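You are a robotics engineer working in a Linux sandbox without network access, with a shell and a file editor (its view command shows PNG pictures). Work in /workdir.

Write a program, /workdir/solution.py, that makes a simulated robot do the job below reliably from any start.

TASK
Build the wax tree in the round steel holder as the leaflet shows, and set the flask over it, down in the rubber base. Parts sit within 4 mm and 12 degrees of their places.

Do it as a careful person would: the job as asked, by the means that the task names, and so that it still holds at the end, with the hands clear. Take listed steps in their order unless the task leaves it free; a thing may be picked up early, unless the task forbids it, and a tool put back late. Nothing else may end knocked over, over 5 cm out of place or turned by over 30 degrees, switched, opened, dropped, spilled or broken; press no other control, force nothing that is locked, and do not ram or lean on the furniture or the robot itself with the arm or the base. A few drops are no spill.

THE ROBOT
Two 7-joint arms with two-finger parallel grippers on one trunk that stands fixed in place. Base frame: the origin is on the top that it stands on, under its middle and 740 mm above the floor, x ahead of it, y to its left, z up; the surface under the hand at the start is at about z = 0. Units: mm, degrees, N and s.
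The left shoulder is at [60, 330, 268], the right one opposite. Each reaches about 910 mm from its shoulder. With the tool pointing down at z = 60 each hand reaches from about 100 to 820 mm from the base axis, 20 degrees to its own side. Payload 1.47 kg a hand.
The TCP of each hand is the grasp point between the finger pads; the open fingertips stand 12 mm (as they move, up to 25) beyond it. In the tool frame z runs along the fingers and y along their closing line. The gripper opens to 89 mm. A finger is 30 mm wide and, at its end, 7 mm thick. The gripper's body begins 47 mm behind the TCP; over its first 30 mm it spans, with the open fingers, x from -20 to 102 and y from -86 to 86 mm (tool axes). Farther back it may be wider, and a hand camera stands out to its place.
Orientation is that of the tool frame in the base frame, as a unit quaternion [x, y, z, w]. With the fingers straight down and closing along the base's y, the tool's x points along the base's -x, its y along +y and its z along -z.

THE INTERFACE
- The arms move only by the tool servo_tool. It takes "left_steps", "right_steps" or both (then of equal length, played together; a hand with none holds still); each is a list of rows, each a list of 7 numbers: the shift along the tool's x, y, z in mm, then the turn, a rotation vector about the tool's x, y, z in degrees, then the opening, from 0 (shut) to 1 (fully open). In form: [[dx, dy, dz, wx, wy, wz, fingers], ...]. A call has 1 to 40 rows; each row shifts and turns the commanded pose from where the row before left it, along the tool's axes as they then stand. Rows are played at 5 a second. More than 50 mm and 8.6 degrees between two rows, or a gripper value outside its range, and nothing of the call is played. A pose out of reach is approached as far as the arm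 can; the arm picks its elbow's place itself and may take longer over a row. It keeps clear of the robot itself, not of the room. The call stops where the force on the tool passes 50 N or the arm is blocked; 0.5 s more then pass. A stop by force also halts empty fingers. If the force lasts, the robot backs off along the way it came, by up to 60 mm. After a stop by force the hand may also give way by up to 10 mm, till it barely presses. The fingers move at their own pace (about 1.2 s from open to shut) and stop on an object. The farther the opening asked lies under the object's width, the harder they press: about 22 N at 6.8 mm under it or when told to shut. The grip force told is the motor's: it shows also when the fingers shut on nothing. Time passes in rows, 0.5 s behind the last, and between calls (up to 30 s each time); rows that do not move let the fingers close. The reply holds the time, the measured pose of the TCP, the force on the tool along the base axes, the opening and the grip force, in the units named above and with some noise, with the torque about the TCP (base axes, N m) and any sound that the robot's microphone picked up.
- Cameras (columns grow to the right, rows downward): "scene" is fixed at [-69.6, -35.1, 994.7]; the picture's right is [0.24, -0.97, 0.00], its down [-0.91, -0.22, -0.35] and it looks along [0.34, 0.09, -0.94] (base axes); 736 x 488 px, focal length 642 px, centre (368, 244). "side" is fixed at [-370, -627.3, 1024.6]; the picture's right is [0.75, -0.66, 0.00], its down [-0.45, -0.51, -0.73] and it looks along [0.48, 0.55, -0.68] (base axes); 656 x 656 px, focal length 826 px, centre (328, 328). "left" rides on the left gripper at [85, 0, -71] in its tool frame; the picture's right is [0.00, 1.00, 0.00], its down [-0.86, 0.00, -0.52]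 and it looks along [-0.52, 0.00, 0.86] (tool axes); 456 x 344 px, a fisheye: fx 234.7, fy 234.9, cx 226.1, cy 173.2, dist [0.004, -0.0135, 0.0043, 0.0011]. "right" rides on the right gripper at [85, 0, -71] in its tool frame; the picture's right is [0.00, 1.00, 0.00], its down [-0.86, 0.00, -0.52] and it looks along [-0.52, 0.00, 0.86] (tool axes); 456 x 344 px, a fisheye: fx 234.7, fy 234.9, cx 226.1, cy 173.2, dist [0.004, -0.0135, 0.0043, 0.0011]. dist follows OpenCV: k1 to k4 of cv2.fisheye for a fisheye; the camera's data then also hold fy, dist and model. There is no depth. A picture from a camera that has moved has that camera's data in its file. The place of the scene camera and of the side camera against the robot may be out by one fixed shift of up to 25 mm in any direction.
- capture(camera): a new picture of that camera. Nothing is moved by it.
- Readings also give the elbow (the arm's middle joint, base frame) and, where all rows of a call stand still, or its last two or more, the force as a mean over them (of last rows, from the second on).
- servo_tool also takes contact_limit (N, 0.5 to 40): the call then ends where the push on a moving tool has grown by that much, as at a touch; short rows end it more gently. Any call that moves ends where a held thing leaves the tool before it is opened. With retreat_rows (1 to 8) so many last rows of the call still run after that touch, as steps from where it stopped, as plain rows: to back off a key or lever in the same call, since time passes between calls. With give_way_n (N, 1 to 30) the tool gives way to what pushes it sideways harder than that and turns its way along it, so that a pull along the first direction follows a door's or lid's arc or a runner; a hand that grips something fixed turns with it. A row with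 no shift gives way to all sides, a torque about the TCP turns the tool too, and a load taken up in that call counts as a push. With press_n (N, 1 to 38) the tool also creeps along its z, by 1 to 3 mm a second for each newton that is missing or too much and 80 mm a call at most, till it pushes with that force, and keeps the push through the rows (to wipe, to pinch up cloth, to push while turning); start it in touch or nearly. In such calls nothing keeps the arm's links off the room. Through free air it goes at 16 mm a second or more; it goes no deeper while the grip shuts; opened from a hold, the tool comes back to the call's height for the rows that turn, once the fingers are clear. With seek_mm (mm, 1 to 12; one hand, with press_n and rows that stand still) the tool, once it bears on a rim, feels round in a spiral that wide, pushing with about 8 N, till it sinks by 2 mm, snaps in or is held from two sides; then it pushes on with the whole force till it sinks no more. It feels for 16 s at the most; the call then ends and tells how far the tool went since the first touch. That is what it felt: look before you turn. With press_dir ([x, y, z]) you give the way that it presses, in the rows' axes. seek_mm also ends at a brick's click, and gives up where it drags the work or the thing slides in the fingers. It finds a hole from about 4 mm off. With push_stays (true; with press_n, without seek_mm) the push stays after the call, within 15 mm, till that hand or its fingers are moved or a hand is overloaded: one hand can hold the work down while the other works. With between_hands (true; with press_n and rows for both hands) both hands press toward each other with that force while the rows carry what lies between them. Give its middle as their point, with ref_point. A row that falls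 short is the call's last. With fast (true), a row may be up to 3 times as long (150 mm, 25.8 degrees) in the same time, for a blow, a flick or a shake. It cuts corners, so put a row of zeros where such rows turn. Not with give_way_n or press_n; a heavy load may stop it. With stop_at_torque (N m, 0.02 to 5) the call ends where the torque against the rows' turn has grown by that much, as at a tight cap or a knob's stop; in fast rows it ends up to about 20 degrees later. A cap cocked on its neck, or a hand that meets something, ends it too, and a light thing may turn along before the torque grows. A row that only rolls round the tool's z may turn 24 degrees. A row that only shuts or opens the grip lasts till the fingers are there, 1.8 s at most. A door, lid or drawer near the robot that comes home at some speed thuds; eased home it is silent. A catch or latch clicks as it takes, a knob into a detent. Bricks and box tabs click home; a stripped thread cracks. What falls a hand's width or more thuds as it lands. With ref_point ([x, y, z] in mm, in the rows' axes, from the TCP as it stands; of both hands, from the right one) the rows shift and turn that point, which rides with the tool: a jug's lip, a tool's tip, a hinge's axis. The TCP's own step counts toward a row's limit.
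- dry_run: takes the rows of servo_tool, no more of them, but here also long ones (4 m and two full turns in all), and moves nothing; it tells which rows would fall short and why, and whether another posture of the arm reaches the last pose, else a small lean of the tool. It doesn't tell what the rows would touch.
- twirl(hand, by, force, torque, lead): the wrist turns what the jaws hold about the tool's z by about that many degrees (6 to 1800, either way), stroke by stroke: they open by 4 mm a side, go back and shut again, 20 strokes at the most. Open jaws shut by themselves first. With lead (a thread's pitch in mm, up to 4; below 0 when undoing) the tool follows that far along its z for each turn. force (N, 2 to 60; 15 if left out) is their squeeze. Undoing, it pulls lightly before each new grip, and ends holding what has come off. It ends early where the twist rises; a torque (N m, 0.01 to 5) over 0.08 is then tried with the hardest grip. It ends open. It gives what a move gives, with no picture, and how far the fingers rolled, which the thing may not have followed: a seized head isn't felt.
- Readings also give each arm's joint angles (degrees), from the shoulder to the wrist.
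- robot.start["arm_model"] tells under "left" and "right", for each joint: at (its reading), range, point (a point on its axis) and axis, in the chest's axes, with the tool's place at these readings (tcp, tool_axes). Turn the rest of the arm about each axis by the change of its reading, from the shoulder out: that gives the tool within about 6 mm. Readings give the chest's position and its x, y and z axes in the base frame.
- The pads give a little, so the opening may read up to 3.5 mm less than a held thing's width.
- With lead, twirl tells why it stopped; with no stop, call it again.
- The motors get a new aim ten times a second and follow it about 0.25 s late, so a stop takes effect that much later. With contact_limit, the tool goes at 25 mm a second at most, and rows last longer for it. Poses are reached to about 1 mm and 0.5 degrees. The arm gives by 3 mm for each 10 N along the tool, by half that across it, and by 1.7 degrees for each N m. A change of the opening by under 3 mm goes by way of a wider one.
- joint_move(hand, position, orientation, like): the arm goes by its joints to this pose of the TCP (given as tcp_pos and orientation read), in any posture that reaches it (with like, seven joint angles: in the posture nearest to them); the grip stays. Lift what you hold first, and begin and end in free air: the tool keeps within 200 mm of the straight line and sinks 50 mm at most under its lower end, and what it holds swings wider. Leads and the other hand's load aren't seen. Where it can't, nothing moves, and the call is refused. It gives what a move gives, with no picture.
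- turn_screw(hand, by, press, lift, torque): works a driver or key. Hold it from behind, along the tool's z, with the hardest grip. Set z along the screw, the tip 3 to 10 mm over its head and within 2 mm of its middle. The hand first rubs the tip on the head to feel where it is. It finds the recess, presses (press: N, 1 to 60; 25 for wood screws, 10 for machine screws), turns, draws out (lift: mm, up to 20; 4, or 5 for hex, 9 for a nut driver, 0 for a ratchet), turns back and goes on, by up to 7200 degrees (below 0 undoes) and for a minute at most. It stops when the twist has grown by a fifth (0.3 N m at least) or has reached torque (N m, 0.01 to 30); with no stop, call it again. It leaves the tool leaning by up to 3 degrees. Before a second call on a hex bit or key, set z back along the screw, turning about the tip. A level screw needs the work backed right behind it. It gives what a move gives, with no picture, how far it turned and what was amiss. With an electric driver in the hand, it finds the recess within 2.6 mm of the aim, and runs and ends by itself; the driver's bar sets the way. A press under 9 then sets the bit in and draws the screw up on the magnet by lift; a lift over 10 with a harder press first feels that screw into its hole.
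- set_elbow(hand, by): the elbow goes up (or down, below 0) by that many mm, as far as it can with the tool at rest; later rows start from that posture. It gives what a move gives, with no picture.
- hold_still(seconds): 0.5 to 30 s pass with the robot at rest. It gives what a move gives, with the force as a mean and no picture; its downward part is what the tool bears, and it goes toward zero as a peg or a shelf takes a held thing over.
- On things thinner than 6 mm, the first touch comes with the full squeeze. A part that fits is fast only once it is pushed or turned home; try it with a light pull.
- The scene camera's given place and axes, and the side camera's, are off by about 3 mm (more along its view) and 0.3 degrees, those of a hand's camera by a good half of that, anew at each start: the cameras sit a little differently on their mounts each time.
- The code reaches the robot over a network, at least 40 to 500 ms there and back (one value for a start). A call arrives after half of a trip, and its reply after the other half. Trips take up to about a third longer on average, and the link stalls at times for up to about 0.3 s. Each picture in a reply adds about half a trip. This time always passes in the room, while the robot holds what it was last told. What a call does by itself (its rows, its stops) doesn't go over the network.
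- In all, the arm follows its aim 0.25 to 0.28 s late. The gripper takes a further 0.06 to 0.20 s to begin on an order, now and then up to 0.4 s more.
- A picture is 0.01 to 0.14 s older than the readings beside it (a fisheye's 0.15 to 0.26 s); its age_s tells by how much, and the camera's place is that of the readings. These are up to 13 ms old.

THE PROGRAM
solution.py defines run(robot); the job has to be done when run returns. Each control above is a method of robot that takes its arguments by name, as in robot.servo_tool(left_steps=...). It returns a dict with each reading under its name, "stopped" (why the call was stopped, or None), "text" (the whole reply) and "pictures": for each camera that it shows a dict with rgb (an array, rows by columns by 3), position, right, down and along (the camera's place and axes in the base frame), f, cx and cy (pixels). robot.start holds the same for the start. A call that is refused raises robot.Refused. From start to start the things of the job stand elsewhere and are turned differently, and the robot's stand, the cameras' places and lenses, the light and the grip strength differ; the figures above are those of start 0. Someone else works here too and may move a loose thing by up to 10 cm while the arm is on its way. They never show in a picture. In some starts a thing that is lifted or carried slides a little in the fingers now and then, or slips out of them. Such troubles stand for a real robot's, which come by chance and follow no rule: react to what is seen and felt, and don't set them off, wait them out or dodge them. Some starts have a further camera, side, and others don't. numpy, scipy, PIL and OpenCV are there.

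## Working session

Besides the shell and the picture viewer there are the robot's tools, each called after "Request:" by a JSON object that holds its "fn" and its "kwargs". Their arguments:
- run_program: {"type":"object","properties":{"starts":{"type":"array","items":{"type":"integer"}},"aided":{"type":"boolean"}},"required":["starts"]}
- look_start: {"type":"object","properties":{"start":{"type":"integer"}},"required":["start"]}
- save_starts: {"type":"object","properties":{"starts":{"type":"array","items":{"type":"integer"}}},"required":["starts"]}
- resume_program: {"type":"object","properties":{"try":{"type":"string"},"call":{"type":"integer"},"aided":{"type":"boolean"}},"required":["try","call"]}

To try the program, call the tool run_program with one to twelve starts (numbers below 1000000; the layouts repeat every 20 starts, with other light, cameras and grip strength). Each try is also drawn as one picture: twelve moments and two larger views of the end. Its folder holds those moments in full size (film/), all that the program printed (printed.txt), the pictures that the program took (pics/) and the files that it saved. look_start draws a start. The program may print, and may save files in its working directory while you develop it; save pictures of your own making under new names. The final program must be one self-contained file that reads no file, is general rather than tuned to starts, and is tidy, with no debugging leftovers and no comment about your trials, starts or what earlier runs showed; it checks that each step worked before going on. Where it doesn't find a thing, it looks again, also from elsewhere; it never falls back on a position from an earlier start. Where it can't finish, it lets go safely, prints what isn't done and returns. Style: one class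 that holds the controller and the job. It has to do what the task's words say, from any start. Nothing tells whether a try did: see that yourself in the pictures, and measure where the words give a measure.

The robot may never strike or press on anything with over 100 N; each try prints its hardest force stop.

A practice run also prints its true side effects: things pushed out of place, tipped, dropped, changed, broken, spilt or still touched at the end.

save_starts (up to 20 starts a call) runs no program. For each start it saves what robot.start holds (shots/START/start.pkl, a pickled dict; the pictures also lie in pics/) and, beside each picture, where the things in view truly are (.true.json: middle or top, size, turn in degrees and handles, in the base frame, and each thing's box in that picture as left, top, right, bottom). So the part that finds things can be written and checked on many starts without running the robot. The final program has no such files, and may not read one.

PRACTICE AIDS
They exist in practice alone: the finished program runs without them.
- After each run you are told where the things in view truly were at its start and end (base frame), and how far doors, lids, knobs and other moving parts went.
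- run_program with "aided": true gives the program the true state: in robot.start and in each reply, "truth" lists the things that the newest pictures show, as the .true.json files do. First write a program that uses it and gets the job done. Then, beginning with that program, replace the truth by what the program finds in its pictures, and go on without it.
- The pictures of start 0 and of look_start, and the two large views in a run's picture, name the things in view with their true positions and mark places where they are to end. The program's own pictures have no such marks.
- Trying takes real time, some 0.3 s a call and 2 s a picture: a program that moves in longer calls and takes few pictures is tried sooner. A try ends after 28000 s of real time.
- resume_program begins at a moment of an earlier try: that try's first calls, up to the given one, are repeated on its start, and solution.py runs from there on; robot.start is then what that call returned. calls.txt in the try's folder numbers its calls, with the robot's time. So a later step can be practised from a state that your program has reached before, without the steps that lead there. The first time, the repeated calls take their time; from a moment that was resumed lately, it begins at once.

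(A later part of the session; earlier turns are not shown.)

View /workdir/runs/040_start510/film.png

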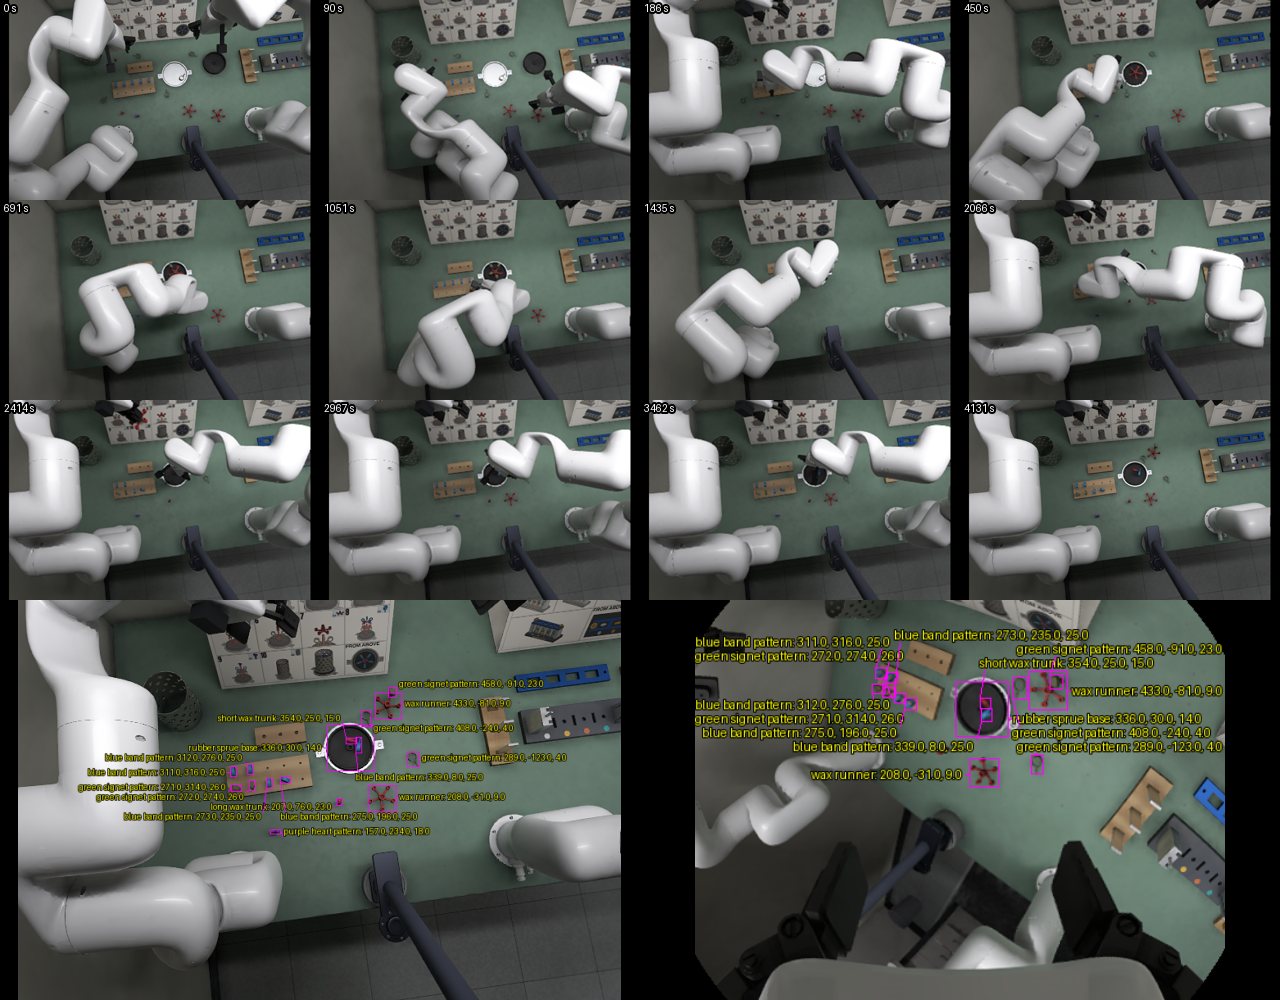

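View /workdir/runs/040_start513/film.png

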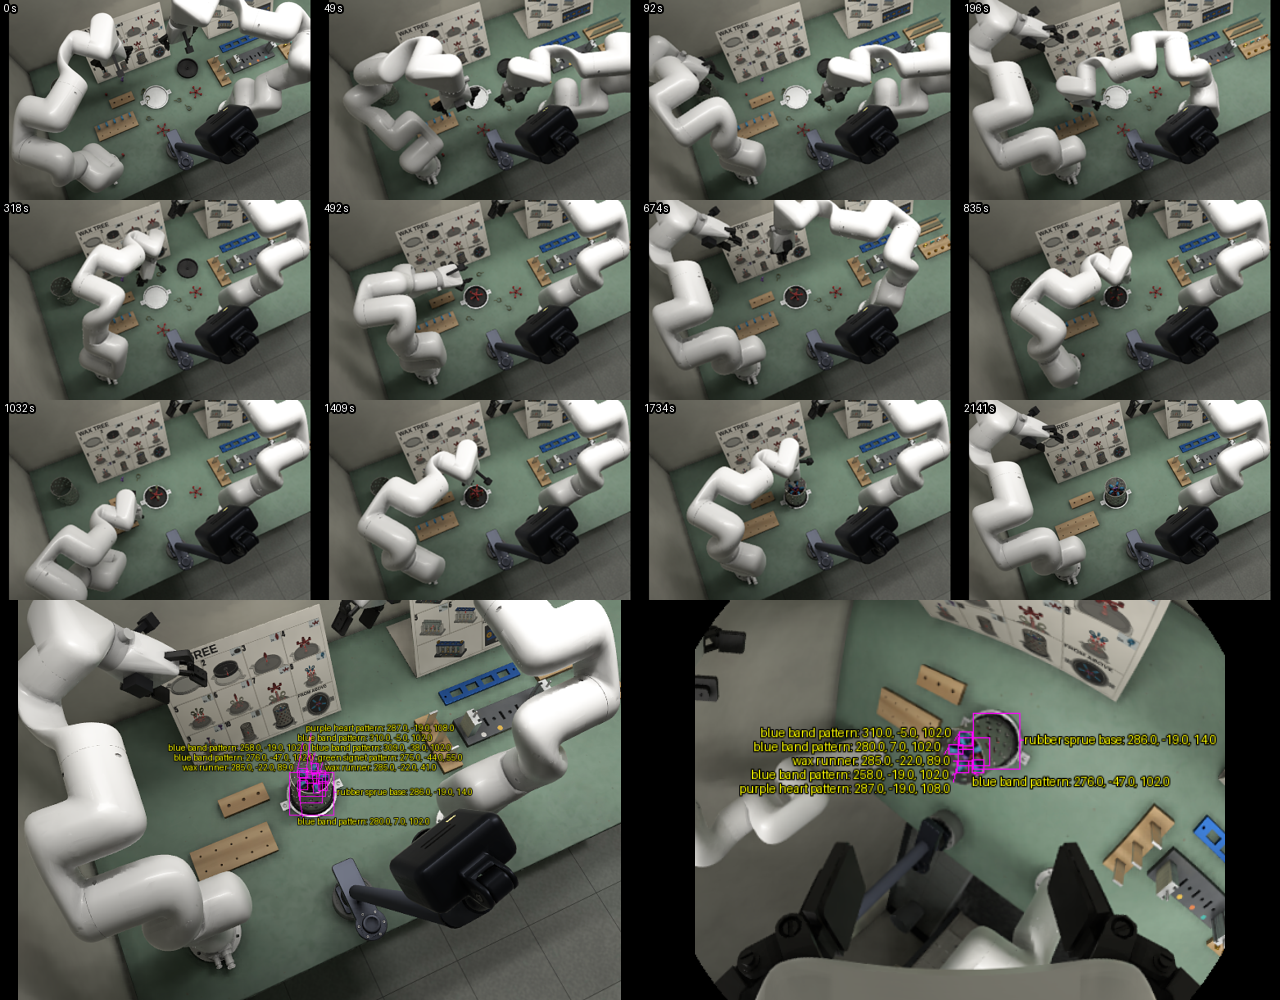

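```bash
cd /workdir; cat src/8_handle.py src/9_job.py
```

```text
    # ------------------------------------------------------------ handling

    def check_reach(self, hand, T):
        """Asks the robot whether it would follow a straight move."""
        reply = self.robot.dry_run(**{hand + "_steps": self.rows(hand, self.aim[hand], T, 10)})
        if "fall short" in reply["text"]:
            self.failed.append((hand, T))
            raise Setback(f"the {hand} arm cannot reach down there")

    def rise(self, hand, by=55):
        T = self.aim[hand]
        self.slide(hand, shifted(T, by * self.way_out(T)), step=10)

    def close_on(self, move):
        """Comes down on a thing from above it, and grips it."""
        hand, thing, grasp = move.hand, move.thing, move.hold
        T = thing.T @ inv(grasp.grip)
        way = self.way_out(T)
        if self.tightness(T, grasp.opening, self.room_without(thing), move.way.rise) == np.inf:
            raise Setback(f"there is no room to grip the {thing.kind}")
        self.check_reach(hand, T)
        self.set_jaws(hand, grasp.opening, still=0)
        touched = self.steer(hand, shifted(T, 20 * way), grasp.contact) or self.slide(
            hand, shifted(self.aim[hand], (T[2, 3] - self.tool(hand)[2, 3]) * way), step=3, contact_limit=3)
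        if self.tool(hand)[2, 3] - T[2, 3] < (2 if touched else 3):
            if touched:
                self.rise(hand, 0.5)
            self.set_jaws(hand, 0)
            if abs(self.opening(hand) - grasp.width) < 2:
                off = inv(self.tool(hand)) @ thing.T - grasp.grip
                return shifted(grasp.grip, off[:3, 3] * [1, 0, 1])
        self.failed.append((hand, T))
        thing.views, thing.examined, thing.score = [], False, 0
        self.withdraw(hand, grasp, move.way.rise)
        raise Setback(f"the {thing.kind} was not gripped")

    def hover(self, move):
        """Brings the empty hand over a thing, and looks."""
        if self.jaws[move.hand] != LOOKING:
            self.set_jaws(move.hand, LOOKING, still=0)
        self.travel(move.hand, move.way.above, [move.way.at])
        return self.look(move.hand)

    def withdraw(self, hand, grasp, by=55):
        self.set_jaws(hand, grasp.opening)
        self.rise(hand, by)
        self.set_jaws(hand, LOOKING, still=0)

    @staticmethod
    def is_unclear(thing):
        """Whether a thing should be looked at from several sides before it is gripped."""
        return not thing.examined and (thing.leans or thing.score < (0.8 if is_lying(thing) else 0.55))

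    def sight(self, move, blind=False):
        """Brings the empty hand over a loose thing and makes sure that it still lies there, if that can be seen."""
        thing = move.thing
        before, view = thing.T, self.hover(move)
        self.take_stock([view], middle_of(thing), 130)
        if not blind and not self.sightings(thing, [view]):
            self.failed.append((move.hand, thing.T @ inv(move.hold.grip)))
            raise Setback(f"the {thing.kind} is hidden from the hand")
        if all(thing is not t for t in self.things) or not alike(before, thing.T, 8, 15) or self.is_unclear(thing):
            raise Setback(f"the {thing.kind} has moved")

    def drag(self, move):
        """Draws a lying part into the open with the tips of the shut fingers."""
        hand, thing = move.hand, move.thing
        self.sight(move, blind=True)
        T = thing.T @ inv(move.hold.grip)
        self.check_reach(hand, T)
        self.set_jaws(hand, 0)
        if not self.steer(hand, shifted(T, 10 * Z), move.hold.contact):
            self.slide(hand, shifted(T, -6 * Z), step=1.5, contact_limit=3)
            self.press(hand, 2, 0 * X)
            self.press(hand, 2, move.shift)
        self.withdraw(hand, move.hold)
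        self.give_up(thing)

    def pick(self, move):
        hand, thing = move.hand, move.thing
        self.sight(move)
        load = new_thing(thing.kind, self.close_on(move))
        load.hold, load.width, load.setbacks = move.hold, self.opening(hand), 0
        load.unsure = move.goal.depth > 0 and move.hold.slack != BY_SHAFT and thing.kind != "flask"
        self.load[hand] = load
        self.awkward += [thing.T] * (move.goal.depth == 0)
        self.forget(thing)
        self.survey_room()
        self.rise(hand, move.way.rise)
        self.check_held(hand)

    def holds(self, hand):
        return self.opening(hand) > 1

    def check_held(self, hand):
        load = self.load[hand]
        if not self.holds(hand):
            raise Setback(f"the {load.kind} slipped out")
        if abs(self.opening(hand) - load.width) > 2.5 and load.setbacks < HOPELESS:
            load.setbacks = HOPELESS
            raise Setback(f"the {load.kind} has turned in the fingers")

    def foot(self, hand):
        return (self.tool(hand) @ self.load[hand].T)[:3, 3]

    def let_go(self, hand):
        load = self.load[hand]
        thing = new_thing(load.kind, self.tool(hand) @ load.T)
        self.load[hand] = None
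        self.things.append(thing)
        self.withdraw(hand, load.hold)
        return thing

    def deliver(self, hand, seat):
        """Takes the held part to its seat or, where that cannot be, to the rack or a free spot."""
        load = self.load[hand]
        hopeful = seat and load.setbacks < HOPELESS
        if hopeful and load.unsure:
            self.show(hand)
        for goals in self.goal_sets(load, seat) if hopeful else [self.table_goals(load)]:
            best = self.best_goal(hand, load.hold, load.T, goals, {})
            if best:
                _, goal, way = best
                self.travel(hand, way.above, [way.at])
                self.check_held(hand)
                return self.insert(hand, goal) if goal.depth else self.set_down(hand, goal)
        raise Setback(f"there is no place for the {load.kind}")

    def set_down(self, hand, goal):
        T = shifted(goal.T @ inv(self.load[hand].T), -6 * Z)
        self.check_reach(hand, T)
        if not self.slide(hand, shifted(T, 16 * Z), step=10, contact_limit=3):
            self.slide(hand, T, step=2, contact_limit=2.5)
        self.check_held(hand)
        self.leave_loose(hand, goal)

    def leave_loose(self, hand, goal):
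        thing = self.let_go(hand)
        thing.T = self.resting(thing.kind, goal.T[:3, :3], middle_of(thing))
        self.take_stock([self.look(hand)], middle_of(thing), 60)

    def insert(self, hand, goal):
        """Puts the held part into a hole of the rack or into its seat, and lets go."""
        load, seat, view = self.load[hand], goal.seat, self.look(hand)
        self.check_grip(hand, view)
        if not seat:
            goal.T = shifted(goal.T, self.follow_rack(goal.T[:3, 3], view))
        elif load.kind not in ROUND:
            if self.refit(seat.on, view) < 0.36 and self.tree[seat.on].kind == "runner" and not load.setbacks:
                self.shaken = True
                raise Setback(f"the {seat.on} does not stand as it did")
            goal.T = pose(goal.T[:3, :3], self.place_of(seat))
        self.check_reach(hand, goal.T @ inv(load.T))
        if not (self.socket_in(hand, goal) if seat and seat.radius else self.press_in(hand, goal)):
            load.unsure, self.shaken = load.kind not in ROUND, bool(seat) and load.setbacks > 0
            self.holes = [hole for hole in self.holes if norm((hole - goal.T[:3, 3])[:2]) > 5]
            self.rise(hand, goal.rise)
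            raise Setback(f"the {load.kind} did not go in")
        if not seat:
            return self.leave_loose(hand, goal)
        self.tree[seat.name] = part = self.let_go(hand)
        part.fixed, part.T = True, pose(rz(heading(part.T[:, 0])), self.place_of(seat))
        self.inspect(hand, seat)

    def press_in(self, hand, goal):
        """Feels for the mouth of a hole and pushes the part home; tells whether it got there.

        A part that sticks on the way in is worked down. So is one that lands on a rim which cannot give way.
        """
        load = self.load[hand]
        T, foot = goal.T @ inv(load.T), load.T[:3, 3]
        firm = goal.seat and self.tree[goal.seat.on].kind in ROUND

        def left():
            self.check_held(hand)
            return self.foot(hand)[2] - goal.T[2, 3]

        for probe in PROBES:
            self.steer(hand, shifted(T, probe + (goal.depth + 2.5) * Z), foot)
            for force in (3, 5):
                if left() > 1 and (force == 3 or goal.seat or left() < goal.depth - 0.7):
                    self.slide(hand, shifted(self.aim[hand], -(left() + 0.5 + 0.3 * force) * Z),
                               step=0.2 * force, contact_limit=force)
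            if goal.seat and 1 < left() < goal.depth + (3 if firm else -0.7):
                self.press(hand, 9, 0 * X, seek_mm=3)
            if left() < (6 if load.kind == "flask" else 2):
                there = left() > -3.5 and norm((self.foot(hand) - goal.T[:3, 3])[:2]) < 7
                return there and (firm or not goal.seat or self.is_borne(hand))
            if left() > goal.depth + 3:
                return False
            self.slide(hand, shifted(self.aim[hand], (goal.depth + 2.5 - left()) * Z), step=3)
        return False

    def is_borne(self, hand):
        """Whether the held part meets its support when it is pushed a little farther."""
        return self.slide(hand, shifted(self.aim[hand], -3 * Z), step=0.6, contact_limit=2.5)

    def socket_in(self, hand, goal):
        """Lowers a ring into its socket, and turns the runner to its bearing with it.

        The runner is too light to be felt: a stem that lands on the rim tips it instead. On the
        outer rim that brings the hole under the stem, so the aim is a little outside the middle.
        """
        load, seat = self.load[hand], goal.seat
        T, foot, runner = goal.T @ inv(load.T), load.T[:3, 3], self.tree[seat.on]
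        for outside in (0.7, 1.5, 0):
            if self.steer(hand, shifted(T, outside * goal.outward + (seat.depth + 1.5) * Z), foot):
                return False
            self.slide(hand, shifted(self.aim[hand], (goal.T[2, 3] + 3 - self.foot(hand)[2]) * Z), step=1)
            if self.stance(seat.on, self.look(hand))[0] < 4.5:
                break
            self.slide(hand, shifted(self.aim[hand], (seat.depth - 1) * Z), step=1)
        else:
            return False
        self.follow(seat.on, pose(rz(heading(runner.T[:, 0]) - self.bearing(seat.on)), runner.T[:3, 3]))
        self.slide(hand, shifted(self.aim[hand], self.place_of(seat) + 0.5 * Z - self.foot(hand)), step=1)
        self.check_held(hand)
        return True

    def bearing(self, name):
        """How far a runner is turned from where the leaflet shows it."""
        return wrap(heading(self.tree[name].T[:, 0]) - 180, 72)

    def inspect(self, hand, seat):
        """Checks that the part stands in its seat, after the hand has left it."""
        view = self.look(hand)
        self.refit(seat.on if seat.radius else seat.name, view)
        if not self.confirm(seat, [view]):
            self.shaken = True
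            raise Setback(f"the {seat.name} is not in its place")

    def is_askew(self, seat):
        off = abs(self.yaw_error(seat, self.tree[seat.name].T))
        if seat.radius:
            return off > 6 or (seat.name.endswith("5") and abs(self.bearing(seat.on)) > 2.5)
        return off > (10 if seat.kind == "runner" else 5)

    def square_up(self, seat):
        """Turns a part in its seat; a ring takes its runner along to the right bearing."""
        part = self.tree[seat.name]
        support = self.tree[seat.on]
        R = rz(heading(part.T[:, 0]) - self.yaw_error(seat, part.T))
        place = support.T[:3, 3] + rz(seat.yaw) @ [seat.radius, 0, seat.height]
        move = self.plan_turn(part, pose(R, place))
        if move is None:
            raise Setback(f"the {seat.name} cannot be turned")
        hand = move.hand
        self.refit(seat.on if seat.radius else seat.name, self.hover(move))
        grip = self.close_on(move)
        self.slide(hand, shifted(pose(R, place) @ inv(grip), 0.3 * Z), step=2, contact_limit=8)
        turned = self.tool(hand) @ grip
        self.withdraw(hand, move.hold)
        if seat.radius:
            self.follow(seat.on, pose(rz(heading(support.T[:, 0]) - self.bearing(seat.on)), support.T[:3, 3]))
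        part.T = pose(rz(heading(turned[:, 0])), self.place_of(seat))
        self.inspect(hand, seat)

    # ------------------------------------------------------------ the job

    def loose(self, kind=None):
        return [t for t in self.things if not t.fixed and t.kind != "rack" and kind in (None, t.kind)]

    def strays(self, seat):
        """What lies in the holder and has to go first; before the base comes, also what lies against it."""
        def is_stray(part):
            nearest = norm((skin_of(part) - self.holder)[:, :2], axis=1).min()
            return nearest < (48 if seat.kind != "base" else 72 if is_lying(part) else 62)

        return [part for part in self.loose() if part.kind not in ROUND and is_stray(part)]

    def unseat(self):
        """Frees the topmost part to be taken off, since there is work to do under it."""
        part = self.tree.pop(self.top_seats()[-1].name)
        part.fixed, part.score = False, 1

    def choose(self, parts, seat):
        """The move that brings one of the parts furthest towards the seat, or None."""
        parts = sorted(parts, key=lambda part: norm(middle_of(part) - self.holder))
        for sets in itertools.zip_longest(*(self.goal_sets(part, seat) for part in parts), fillvalue=[]):
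            moves = []
            for part, goals in zip(parts, sets):
                if goals and not any(move.cost < 170 for move in moves):
                    moves += filter(None, [self.plan(part, goals)])
            if moves:
                return min(moves, key=lambda move: move.cost)
        return None

    def resists(self, part):
        """Whether a lying part has been reached for several times in vain."""
        return is_lying(part) and sum(norm(T[:3, 3] - middle_of(part)) < 45 for _, T in self.failed) > 2

    def fetch(self, seat):
        """Picks up a part for the seat, or one that first has to be put elsewhere."""
        strays = self.strays(seat)
        parts = strays or self.loose(seat.kind)
        if not strays and any(s.name in self.tree and not s.radius for s in SEATS[SEATS.index(seat):]):
            return self.unseat()
        if not parts:
            self.search()
            if not self.loose(seat.kind):
                self.vain_searches += 1
                raise Setback(f"no {seat.kind} is to be seen")
            return
        for part in filter(self.is_unclear, parts):
            return self.examine(part)
        if not self.holes and seat.radius:
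            self.find_holes()
        move = self.choose([part for part in parts if not part.vague and (strays or not self.resists(part))], seat)
        if move:
            for part in filter(lambda part: part.vague, parts):
                part.examined = False
            return self.pick(move)
        if strays and "lower runner" in self.tree:
            return self.unseat()
        part = parts[self.random.integers(len(parts))]
        stuck, self.failed = self.resists(part) or (is_lying(part) and not self.failed), []
        move = stuck and part.examined and self.plan_drag(part)
        if move:
            return self.drag(move)
        self.examine(part)
        raise Setback(f"there is no way to grip the {part.kind}")

    def advance(self, seat):
        """Takes the next step towards filling a seat; tells whether it is filled."""
        holding = [hand for hand in HANDS if self.load[hand]]
        if holding:
            self.deliver(holding[0], seat)
        elif seat.name not in self.tree:
            self.fetch(seat)
        elif self.is_askew(seat):
            self.square_up(seat)
        else:
            return True
        return False

    def recover(self):
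        """After a setback: notes what has slipped out, checks the tree if that may have suffered, and searches."""
        self.readings = self.robot.hold_still(seconds=0.5)
        for hand, load in self.load.items():
            if load and self.holds(hand):
                load.setbacks += 1
            elif load:
                self.lost[load.kind] = apply(self.tool(hand), middle_of(load)) * [1, 1, 0]
                self.load[hand], self.shaken = None, True
                self.rise(hand, np.clip(SHAPES[load.kind].height + 70 - self.tool(hand)[2, 3], 40, 100))
        if self.shaken:
            self.shaken = False
            if "flask" in self.missing():
                self.search()
            self.review()
            self.search()

    def fill(self, seat):
        """Works on a seat until it is filled, and first on earlier ones that have become empty."""
        trouble, present = f"the {seat.name} would not stay in place", seat
        for _ in range(120):
            present = next((s for s in SEATS[:SEATS.index(present)] if s.name not in self.tree), present)
            try:
                if self.advance(present):
                    if present is seat:
                        return
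                    present = seat
            except Exception as setback:
                trouble = setback
                    self.recover()
            if self.readings["time_s"] > PATIENCE or self.vain_searches > 2:
                break
        raise Setback(trouble)

    def review(self):
        """Checks the tree from several sides: what is out of its seat is loose again, what has turned is noted."""
        seats = self.top_seats()
        if not seats or any(norm(flask.T[:3, 3] - self.holder) < 50 for flask in self.loose("flask")):
            return
        for hand in filter(self.load.get, HANDS):
            self.park(hand)
        first = self.tree[seats[0].name]
        views = self.look_round(first.T[:3, 3] + 20 * Z, 3, 260 if first.kind == "flask" else 170)
        if not views:
            return
        self.refit(seats[0].name, *views)
        covered_rings = [seat for seat in SEATS if seat.radius and seat not in seats and first.kind != "flask"]
        for seat in seats + covered_rings:
            part = self.tree.get(seat.name)
            if not part or not self.confirm(seat, views):
                continue
            if seat.kind == "flask":
                T = best_fit("flask", [part.T, shifted(part.T, 12 * Z)], views, FREE)
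                if T[2, 3] > part.T[2, 3] + 3 or angle(T[:3, 2], Z) > 3:
                    part.T, part.fixed = T, False
                    del self.tree[seat.name]
            elif seat in seats and seat.kind in (*RINGS, "heart"):
                T = best_fit(part.kind, [part.T], views, ROCKING)
                part.T = pose(rz(heading(T[:, 0])), part.T[:3, 3])

    def build(self, stage):
        for checked in (False, False, True):
            for seat in stage:
                self.fill(seat)
            if checked:
                return
            self.review()
            self.search()
            if all(seat.name in self.tree for seat in SEATS[:SEATS.index(stage[-1]) + 1]) and not any(
                    map(self.is_askew, stage)):
                return

    def empty(self, hand):
        """Puts down what the hand still holds: on a free spot, or else where it is."""
        for _ in range(3):
            with contextlib.suppress(Setback):
                if self.load[hand]:
                    self.deliver(hand, None)
        if self.load[hand]:
            self.slide(hand, shifted(self.aim[hand], -self.foot(hand)[2] * Z), step=10, contact_limit=2)
            self.let_go(hand)

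    def work(self):
        try:
            self.survey()
            for stage in STAGES:
                self.build(stage)
        except Exception as setback:
            print(f"Stopped: {setback}. Not done:", ", ".join(s.name for s in SEATS if s.name not in self.tree))
        for hand in HANDS:
            self.empty(hand)
        for hand in HANDS:
            with contextlib.suppress(Setback):
                self.park(hand)


def run(robot):
    WaxTreeJob(robot).work()
```

```bash
cd /workdir; ls runs/040_start513/pics | head -8; cat runs/040_start513/pics/$(ls runs/040_start513/pics | grep json | tail -1); echo; awk '$2>1600' runs/040_start513/calls.txt | cut -c1-100| grep -v "joint_move" | awk '{printf "%s:%s:%s%s ", $1,$2,substr($4,1,3),$5}' | head -c 6000; echo; cat src/6_look.py
```

```text
000_left.json
000_left.png
000_right.json
000_right.png
000_scene.json
000_scene.png
000_side.json
000_side.png
{"position": [159.7, 175.1, 181.2], "right": [-0.0249, 0.9997, -0.0029], "down": [0.8547, 0.0228, 0.5186], "along": [0.5184, 0.0104, -0.8551], "f": 234.7, "cx": 226.1, "cy": 173.2, "fy": 234.9, "dist": [0.004, -0.0135, 0.0043, 0.0011], "model": "fisheye", "age_s": 0.209}
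1041:1603.3:hol 1042:1603.5:cap 1043:1603.9:cap 1046:1609.0:hol 1047:1609.3:cap 1048:1609.7:dry 1049:1612.4:ser 1050:1613.3:ser 1051:1614.4:ser 1052:1615.4:ser 1053:1617.5:ser 1054:1619.0:hol 1055:1619.3:cap 1056:1621.0:ser 1057:1622.4:ser 1058:1624.4:ser 1059:1626.0:ser 1060:1627.3:hol 1061:1627.5:cap 1064:1632.3:hol 1065:1632.6:cap 1066:1633.0:dry 1067:1634.8:ser 1068:1637.0:ser 1069:1639.2:ser 1070:1640.8:ser 1071:1642.7:ser 1074:1648.3:hol 1075:1648.6:cap 1076:1649.0:cap 1078:1651.4:hol 1079:1651.7:cap 1080:1652.1:cap 1083:1657.5:hol 1084:1657.7:cap 1085:1658.3:dry 1086:1661.1:ser 1087:1662.0:ser 1088:1663.0:ser 1089:1663.9:ser 1090:1669.0:ser 1091:1671.1:ser 1092:1672.4:ser 1093:1674.4:ser 1094:1676.1:ser 1095:1677.4:hol 1096:1677.7:cap 1098:1681.3:ser 1099:1682.6:hol 1100:1682.8:cap 1103:1687.9:hol 1104:1688.2:cap 1106:1692.2:hol 1107:1692.4:cap 1108:1694.5:ser 1111:1700.1:hol 1112:1700.4:cap 1113:1700.8:dry 1114:1702.3:ser 1115:1704.5:ser 1116:1705.5:ser 1117:1706.5:ser 1118:1707.5:ser 1119:1709.6:ser 1120:1711.2:ser 1121:1713.2:ser 1126:1721.0:hol 1127:1721.3:cap 1128:1721.7:dry 1129:1727.4:ser 1130:1728.4:ser 1131:1729.4:ser 1132:1730.4:ser 1133:1732.1:ser 1134:1733.8:ser 1135:1737.5:ser 1136:1738.8:hol 1138:1741.2:hol 1139:1741.5:cap 1140:1741.9:dry 1141:1747.9:ser 1142:1749.8:ser 1143:1751.4:ser 1144:1755.0:ser 1145:1756.3:hol 1148:1762.0:ser 1149:1763.2:hol 1150:1763.5:cap 1152:1767.5:hol 1153:1767.7:cap 1158:1776.5:hol 1159:1776.8:cap 1163:1784.4:hol 1164:1784.7:cap 1165:1785.1:dry 1166:1791.1:ser 1167:1796.5:ser 1168:1798.3:ser 1169:1815.6:ser 1170:1817.0:ser 1171:1818.0:ser 1172:1819.0:ser 1173:1820.0:ser 1174:1821.0:ser 1175:1825.6:ser 1176:1827.2:ser 1177:1844.6:ser 1178:1845.9:ser 1179:1847.1:ser 1180:1848.8:ser 1181:1849.8:ser 1182:1851.6:ser 1183:1856.4:ser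 1184:1858.2:ser 1185:1875.6:ser 1186:1877.2:ser 1187:1878.2:ser 1188:1879.3:ser 1189:1880.4:ser 1190:1881.3:ser 1191:1886.2:ser 1192:1888.0:ser 1193:1905.3:ser 1194:1906.8:ser 1195:1907.8:ser 1196:1908.8:ser 1197:1909.7:ser 1198:1912.3:ser 1199:1915.5:ser 1200:1932.8:ser 1201:1934.4:ser 1202:1935.4:ser 1203:1936.4:ser 1204:1937.3:ser 1205:1938.3:ser 1206:1942.7:ser 1207:1944.4:ser 1208:1961.8:ser 1209:1963.2:ser 1210:1964.2:ser 1211:1965.2:ser 1212:1966.2:ser 1213:1967.1:ser 1214:1972.1:ser 1215:1973.9:ser 1216:1991.3:ser 1217:1992.8:ser 1218:1996.6:ser 1219:1997.9:hol 1222:2002.8:hol 1223:2003.1:cap 1225:2007.1:hol 1226:2007.4:cap 1231:2015.8:hol 1232:2016.0:cap 1236:2023.3:hol 1237:2023.6:cap 1238:2024.0:dry 1239:2030.0:ser 1240:2031.6:ser 1241:2033.1:ser 1242:2036.7:ser 1243:2037.9:hol 1246:2043.1:hol 1247:2043.3:cap 1249:2047.4:hol 1250:2047.7:cap 1255:2056.3:hol 1256:2056.6:cap 1262:2066.5:dry 1263:2069.1:ser 1264:2070.6:ser 1265:2072.2:ser 1266:2074.1:ser 1267:2075.9:ser 1268:2077.2:hol 1269:2077.5:cap 1271:2080.7:hol 1272:2080.9:cap 1273:2081.3:dry 1274:2082.9:ser 1275:2085.1:ser 1276:2087.3:ser 1277:2089.1:ser 1278:2091.0:ser 1281:2095.5:hol 1282:2095.8:cap 1283:2096.2:dry 1284:2101.8:ser 1285:2102.8:ser 1286:2103.8:ser 1287:2104.8:ser 1288:2107.4:ser 1289:2109.1:ser 1290:2114.1:ser 1291:2115.5:ser 1292:2117.4:ser 1293:2119.2:ser 1294:2120.5:hol 1295:2120.8:cap 1297:2124.9:ser 1298:2126.2:hol 1299:2126.5:cap 1301:2130.5:hol 1302:2130.8:cap 1305:2137.1:hol 1306:2137.3:cap 
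    # ------------------------------------------------------------ looking

    def view(self, hand):
        picture = self.robot.capture(camera=hand)["pictures"][hand]
        screens = [(self.tool(h), hand_boxes(self.opening(h))[:9 if h == hand else None]) for h in HANDS]
        return make_view(picture, hand, self.tool(hand) @ self.mount[hand], [*screens, (pose(), MAST_PLATE)])

    def look(self, hand):
        self.readings = self.robot.hold_still(seconds=0.5)
        return self.view(hand)

    def aimed(self, hand, point, distance, yaw, tilt, off=20):
        """The tool pose whose camera sees a point at this distance, `off` degrees from the fingers' way."""
        R = tool_axes(yaw, tilt)
        return pose(R, point - R @ (distance * ry(-off) @ Z + self.mount[hand][:3, 3]))

    def viewpoint(self, hand, T):
        """The best posture for a picture and its cost, which is infinite where there is none."""
        if self.hand_gaps(T, hand_boxes(89), self.room).min() > 15:
            for q, cost in zip(*self.postures(hand, T, 89)):
                return q, cost
        return None, np.inf

    def look_from(self, hand, poses):
        """The views from those of the tool poses that the arm can reach."""
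        views = []
        for T in poses:
            q = self.viewpoint(hand, T)[0]
            if q is not None:
                with contextlib.suppress(Setback):
                    self.travel(hand, q)
                    if self.jaws[hand] < 89:
                        self.set_jaws(hand, 89)
                    views.append(self.look(hand))
        return views

    def outlooks(self, point, distance, tilts, off):
        """The tool poses from which an empty hand sees a point, the easiest first."""
        options, hands = [], [hand for hand in HANDS if not self.load[hand]]
        for hand, yaw, tilt in itertools.product(hands, np.arange(self.random.uniform(0, 45), 360, 45), tilts):
            T = self.aimed(hand, point, distance, yaw, tilt, off)
            cost = self.viewpoint(hand, T)[1] + 40 * self.is_parked(hand) + 40 * (tilt < 0)
            eye = (T @ self.mount[hand])[:3, 3]
            if cost < np.inf and not hidden(eye, point + circle(20, 0, n=6), pose(), MAST_PLATE).any():
                options.append((cost, hand, T, eye))
        return sorted(options, key=lambda option: option[0])

    def look_round(self, point, count, distance=180):
        """Views of a point from clearly different sides; from higher up while the tall flask is not found."""
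        views, distance = [], max(distance, 310 * ("flask" in self.missing()))
        for farther, tilts, off, wanted in ((0, (10, -15), 20, count), (50, (25, 0, -25), 38, min(count, 2))):
            options = self.outlooks(point, distance + farther, tilts, off) if len(views) < wanted else ()
            for _, hand, T, eye in options:
                if len(views) < wanted and all(angle(eye - point, v.camera[:3, 3] - point) > 33 for v in views):
                    views += self.look_from(hand, [T])
        return views

    def overview(self, hand, stations):
        return self.look_from(hand, [self.aimed(hand, np.array(s[:3], float), 0, *s[3:]) for s in stations])

    def find_holder(self):
        views = []
        for hand, stations in itertools.product(("right", "left"), (slice(0, 2), slice(2, 5))):
            views += self.overview(hand, STATIONS[hand][stations])
            self.find_round("holder", views)
            if self.things:
                self.tree["holder"] = holder = self.things[0]
                holder.fixed, self.holder = True, holder.T[:3, 3]
                self.things.append(new_thing("block", pose(p=self.holder + BLOCK_PLACE), fixed=True))
                self.furnish(self.holder)
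                return views
        raise Setback("the holder is not to be seen")

    def calibrate(self, views):
        """Corrects the mounts of both cameras from views of the holder; tells whether the views then agree."""
        holder = self.tree["holder"]
        near = [t for t in self.things if not t.fixed and not t.leans and t.score > 0.7
                and t.kind not in ("flask", "rack") and norm(middle_of(t) - self.holder) < 200]
        for things, reaches in (([holder], (9, 6, 4, 3, 2)), ([holder, *near], (2.5, 2, 1.5, 1.5))):
            for hand, change in fit(things, views, [FLAT] * len(things), reaches, HANDS).items():
                self.mount[hand] = self.mount[hand] @ change
        self.holder = holder.T[:3, 3]
        return all(agreement([view for view in views if view.hand == hand], holder) > 0.55 for hand in HANDS)

    def survey(self):
        """Finds the holder and the parts, and calibrates the hands' cameras on them."""
        self.park("left")
        views = self.find_holder() + self.overview("right", STATIONS["right"][2:])
        views += self.overview("left", STATIONS["left"])
        self.take_stock(views)
        if "flask" in self.missing():
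            self.search()
        close = []
        for turned in (0, 30):
            for hand, side in (("left", -1), ("right", 1)):
                close += self.look_from(hand, [
                    self.aimed(hand, self.holder + 5 * Z, 185, side * (yaw + turned), tilt, off) for yaw, tilt, off in
                    ((-90, -20, 20), (-90, 25, 15), (180, 0, 15), (90, -20, 20), (90, 25, 15))])
            if self.calibrate(close):
                break
        self.take_stock(close, self.holder, 130)
        self.search()
        self.find_holes()

    def missing(self):
        held = [load.kind for load in self.load.values() if load]
        return [kind for kind, count in COUNTS.items()
                if kind != "rack" and len(self.all_of(kind)) + held.count(kind) < count]

    def search(self):
        """Looks for what is missing: where it was last, round the holder, then all over the mat."""
        last = [self.lost[kind] for kind in self.missing() if kind in self.lost]
        spots = [(place, 3, 230) for place in (*last, self.holder + 20 * Z)]
        spots += [(np.array([x, y, 0.0]), 1, 260)
                  for y, x in itertools.product((20, 200, 380, 500, -160, -300), (420, 260, 110, 570))
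                  if x < 500 or y > 300]
        for place, count, distance in spots:
            if self.missing():
                known = list(self.things)
                self.take_stock(self.look_round(place, count, distance), place, 250)
                for thing in [t for t in self.loose() if t.score < 0.85 and all(t is not k for k in known)]:
                    self.examine(thing)
        if self.missing() and self.is_roofed():
            self.look_under_tree()

    def is_roofed(self):
        """Whether a runner stands over the rubber base."""
        return any(norm((runner.T[:3, 3] - self.holder)[:2]) < 10 and runner.T[2, 3] > 20
                   for runner in self.all_of("runner"))

    def look_under_tree(self):
        """Notes a missing part whose colour shows under the runner, though its pose cannot be told there."""
        views = self.look_round(self.holder + 15 * Z, 4)
        for kind in self.missing():
            for view in views:
                for _, pixel in self.patches(view, SHAPES[kind].colour, self.holder, 50):
                    if kind in LYING and kind in self.missing():
                        T = self.resting(kind, rx(LYING[kind]), at_height(view, pixel, 14))
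                        self.things.append(new_thing(kind, T))
                        self.things[-1].vague = True

    def examine(self, thing):
        """Finds a thing anew from close by, from several sides."""
        place = middle_of(thing)
        views = self.look_round(place, 3, 150 + SHAPES[thing.kind].size * 2)
        if thing.vague or self.sightings(thing, views):
            self.forget(thing)
            self.lost[thing.kind] = place * [1, 1, 0]
        self.take_stock(views, place, 60)
        if thing.vague and thing.kind in self.missing() and self.is_roofed():
            self.things.append(thing)
        for other in self.loose():
            if norm(middle_of(other) - place) < 40:
                other.views, other.examined = views, True

    def spots_of(self, holes, view, reach):
        """For each of the rack's holes that nothing hides, by its number: where the view shows it, or None."""
        view = self.unhidden(view, self.all_of("rack")[0], ())
        clear = ~covered(view, [thing for thing in self.things if thing.kind != "rack"], 6)
        return {k: dark_spot(view, hole, reach) for k, hole in enumerate(holes)
                if in_sight(view, hole + circle(6, 0, n=6)).all()
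                and clear[tuple(project(view, hole).astype(int)[::-1])]}

    def find_holes(self):
        """Finds the empty holes of the rack from close by."""
        for rack in self.all_of("rack"):
            views, rack.fixed = self.look_round(middle_of(rack), 2, 210), False
            self.take_stock(views, middle_of(rack), 130)
        for rack in self.all_of("rack"):
            found, self.holes = [self.spots_of(apply(rack.T, RACK_HOLES), view, 4.5) for view in views], []
            for k in range(len(RACK_HOLES)):
                spots = [spots[k] for spots in found if spots.get(k) is not None]
                if spots and np.ptp(spots, axis=0).max() < 2.5:
                    self.holes.append(np.mean(spots, axis=0))
            rack.fixed = len(self.holes) > 0

    def follow_rack(self, place, view):
        """Follows the loose rack by its holes near a place, and tells how far it has shifted there."""
        holes = [hole for hole in self.holes if norm((hole - place)[:2]) < 85]
        spots = self.spots_of(holes, view, 6)
        found = [(spot - holes[k], (20 + norm(holes[k] - place)) ** -2)
                 for k, spot in spots.items() if spot is not None]
        if len(found) < len(spots) / 2 - 0.5:
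            self.holes, self.all_of("rack")[0].fixed = [], False
            raise Setback("the rack has moved")
        shift = sum((by * weight for by, weight in found), 0 * X) / (sum(weight for _, weight in found) + 1e-9)
        self.holes = [hole + shift for hole in self.holes]
        for rack in self.all_of("rack"):
            rack.T = shifted(rack.T, shift)
        return shift

    def unhidden(self, view, part, others):
        """The view without what the held part and the higher of the other parts hide of this one."""
        for other in others:
            if other.T[2, 3] > part.T[2, 3] + 1 and other.kind != "runner":
                view = behind(view, other.T, SHAPES[other.kind].boxes)
        for hand, load in self.load.items():
            if load:
                view = behind(view, self.tool(hand) @ load.T, SHAPES[load.kind].boxes)
        return view

    def refit(self, name, *views):
        """Follows a part of the tree that has shifted or turned; tells how well the views agree with it."""
        part = self.tree[name]
        views = [self.unhidden(view, part, self.tree.values()) for view in views]
        T = best_fit(part.kind, turns_of(part), views, SEATED)
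        if part.kind == "base":
            T = shifted(T, 0.6 * (self.holder - T[:3, 3]) * [1, 1, 0])
        self.follow(name, T)
        return agreement(views, part)

    def follow(self, name, T):
        """Notes a new pose for a part of the tree and the rings on it."""
        change, self.tree[name].T = T @ inv(self.tree[name].T), T
        for seat in SEATS:
            if seat.on == name and seat.radius and seat.name in self.tree:
                self.tree[seat.name].T = change @ self.tree[seat.name].T
        self.survey_room()

    def stance(self, name, *views):
        """How far a part of the tree is tipped, and how well the views then agree with it."""
        trial = new_thing(self.tree[name].kind, self.tree[name].T)
        views = [self.unhidden(view, trial, self.tree.values()) for view in views]
        fit([trial], views, [ROCKING], (5, 4, 3, 2, 1.5))
        return angle(trial.T[:3, 2], Z), agreement(views, trial)

    def confirm(self, seat, views):
        """Whether the views show a part standing in its seat; if not, it counts as lost.

        A trunk has few edges against the runner under it, and is told by the colour of its tip.
        """
        part = self.tree[seat.name]
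        lean, edges = (0, 1) if part.kind in (*ROUND, *RINGS) else self.stance(seat.name, *views)
        seen = max(likeness(view, part.kind, part.T, 4)[0] for view in views)
        if part.kind in TRUNKS:
            tip = apply(part.T, np.outer(SHAPES[part.kind].height - np.arange(3, 10), Z))
            edges = min(sample(colour_map(view, "red"), project(view, tip[None])).mean() for view in views)
        if lean > 13 or edges < 0.26 or seen < (0.55 if seat in self.top_seats() else 0.3):
            self.give_up(part)
        return seat.name in self.tree

    def top_seats(self):
        """The filled seats that lie open to view: those from the flask or the highest runner on."""
        seats = [seat for seat in SEATS if seat.name in self.tree]
        return seats[max([0] + [k for k, seat in enumerate(seats) if seat.kind in ("runner", "flask")]):]

    def gauge(self, hand, views):
        """The held part's pose in the tool frame, from views in that frame; one view keeps its height."""
        load = self.load[hand]
        frame = pose(ry(heading(load.T[[2, 0], 2])))
        starts, slack = turns_of(load), load.hold.slack * np.array([1, 1, 0.01, 1, 1, 1])
        if len(views) > 1:
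            middle, slack = middle_of(load), load.hold.slack
            starts += [pose(ry(swing), middle + shift) @ shifted(load.T, -middle) for swing, shift in
                       itertools.product((0, 9, -9, 20, -20), (0 * X, 4 * X, -4 * X, 4 * Z, -4 * Z))][1:]
        return frame @ best_fit(load.kind, inv(frame) @ starts, [seen_from(v, inv(frame)) for v in views], slack)

    def show(self, hand):
        """Measures the grip with both cameras, in two postures."""
        load, views = self.load[hand], []
        self.park(OTHER[hand])
        for q in SHOWN[[0, 2 if load.hold.slack == BY_EDGES else 1]]:
            self.travel(hand, q)
            self.check_held(hand)
            views += [seen_from(view, inv(self.tool(hand))) for view in (self.look(hand), self.view(OTHER[hand]))]
        T = self.gauge(hand, views)
        if agreement(views, new_thing(load.kind, T)) < 0.34:
            load.setbacks = HOPELESS
            raise Setback(f"the {load.kind} is not held as it should be")
        load.T, load.unsure = shifted(T, GAUGE_OFFSET), False

    def check_grip(self, hand, view):
        """Makes sure by the hand's own camera that the part has not slid in the fingers."""
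        load, eye = self.load[hand], self.mount[hand][:3, 3]
        T = self.gauge(hand, [seen_from(view, inv(self.tool(hand)))])
        points = np.outer([1, load.hold.slack == BY_EDGES], SHAPES[load.kind].middle)
        slid = max(np.radians(angle(a - eye, b - eye)) * norm(a - eye)
                   for a, b in zip(apply(T, points), apply(load.T, points)))
        if slid > 1.3 and load.kind not in ROUND and load.setbacks < 2:
            load.unsure = True
            raise Setback(f"the {load.kind} has slid in the fingers")
        if load.hold.slack == BY_SHAFT:
            load.T = T
```

```bash
cd /workdir; cat > mont.py <<'E'
import sys,glob,cv2,numpy as np,os
run=sys.argv[1];lo,hi=int(sys.argv[2]),int(sys.argv[3]);cols=int(sys.argv[4]) if len(sys.argv)>4 else 4;step=int(sys.argv[5]) if len(sys.argv)>5 else 1
W=int(sys.argv[6]) if len(sys.argv)>6 else 456
fs=sorted([(int(os.path.basename(f).split('_')[0]),f) for f in glob.glob(f'/workdir/runs/{run}/pics/*.png')])
fs=[x for x in fs if lo<=x[0]<=hi][::step]
ims=[]
for n,f in fs:
    im=cv2.imread(f);im=cv2.resize(im,(W,W*344//456));im=(255*(im/255.)**0.75).astype('uint8');cv2.putText(im,os.path.basename(f)[:-4],(3,14),0,0.5,(0,255,255),1);ims.append(im)
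while len(ims)%cols: ims.append(ims[0]*0)
cv2.imwrite('/workdir/v/m.png',np.vstack([np.hstack(ims[i:i+cols]) for i in range(0,len(ims),cols)]));print([n for n,_ in fs])
E
ls runs/040_start513/pics | grep png | tail -45 | tr '\n' ' '
```

```text
743_right.png 746_left.png 747_right.png 751_left.png 757_left.png 763_left.png 767_left.png 789_left.png 797_left.png 811_left.png 812_right.png 816_left.png 817_right.png 821_left.png 830_left.png 839_right.png 851_right.png 852_left.png 855_right.png 856_left.png 859_right.png 865_right.png 871_right.png 875_right.png 878_right.png 884_right.png 890_left.png 905_left.png 906_right.png 910_left.png 911_right.png 917_left.png 928_left.png 934_left.png 943_left.png 954_left.png 959_left.png 970_left.png 971_right.png 974_left.png 975_right.png 979_left.png 985_left.png 991_left.png 997_right.png 
```

```bash
cd /workdir; python mont.py 040_start513 1100 1321 5 1 400
```

```text
[1100, 1104, 1117, 1118, 1121, 1122, 1126, 1134, 1140, 1144, 1155, 1156, 1159, 1160, 1164, 1176, 1180, 1184, 1187, 1192, 1207, 1220, 1231, 1234, 1240, 1245, 1306, 1309, 1315, 1320]
```

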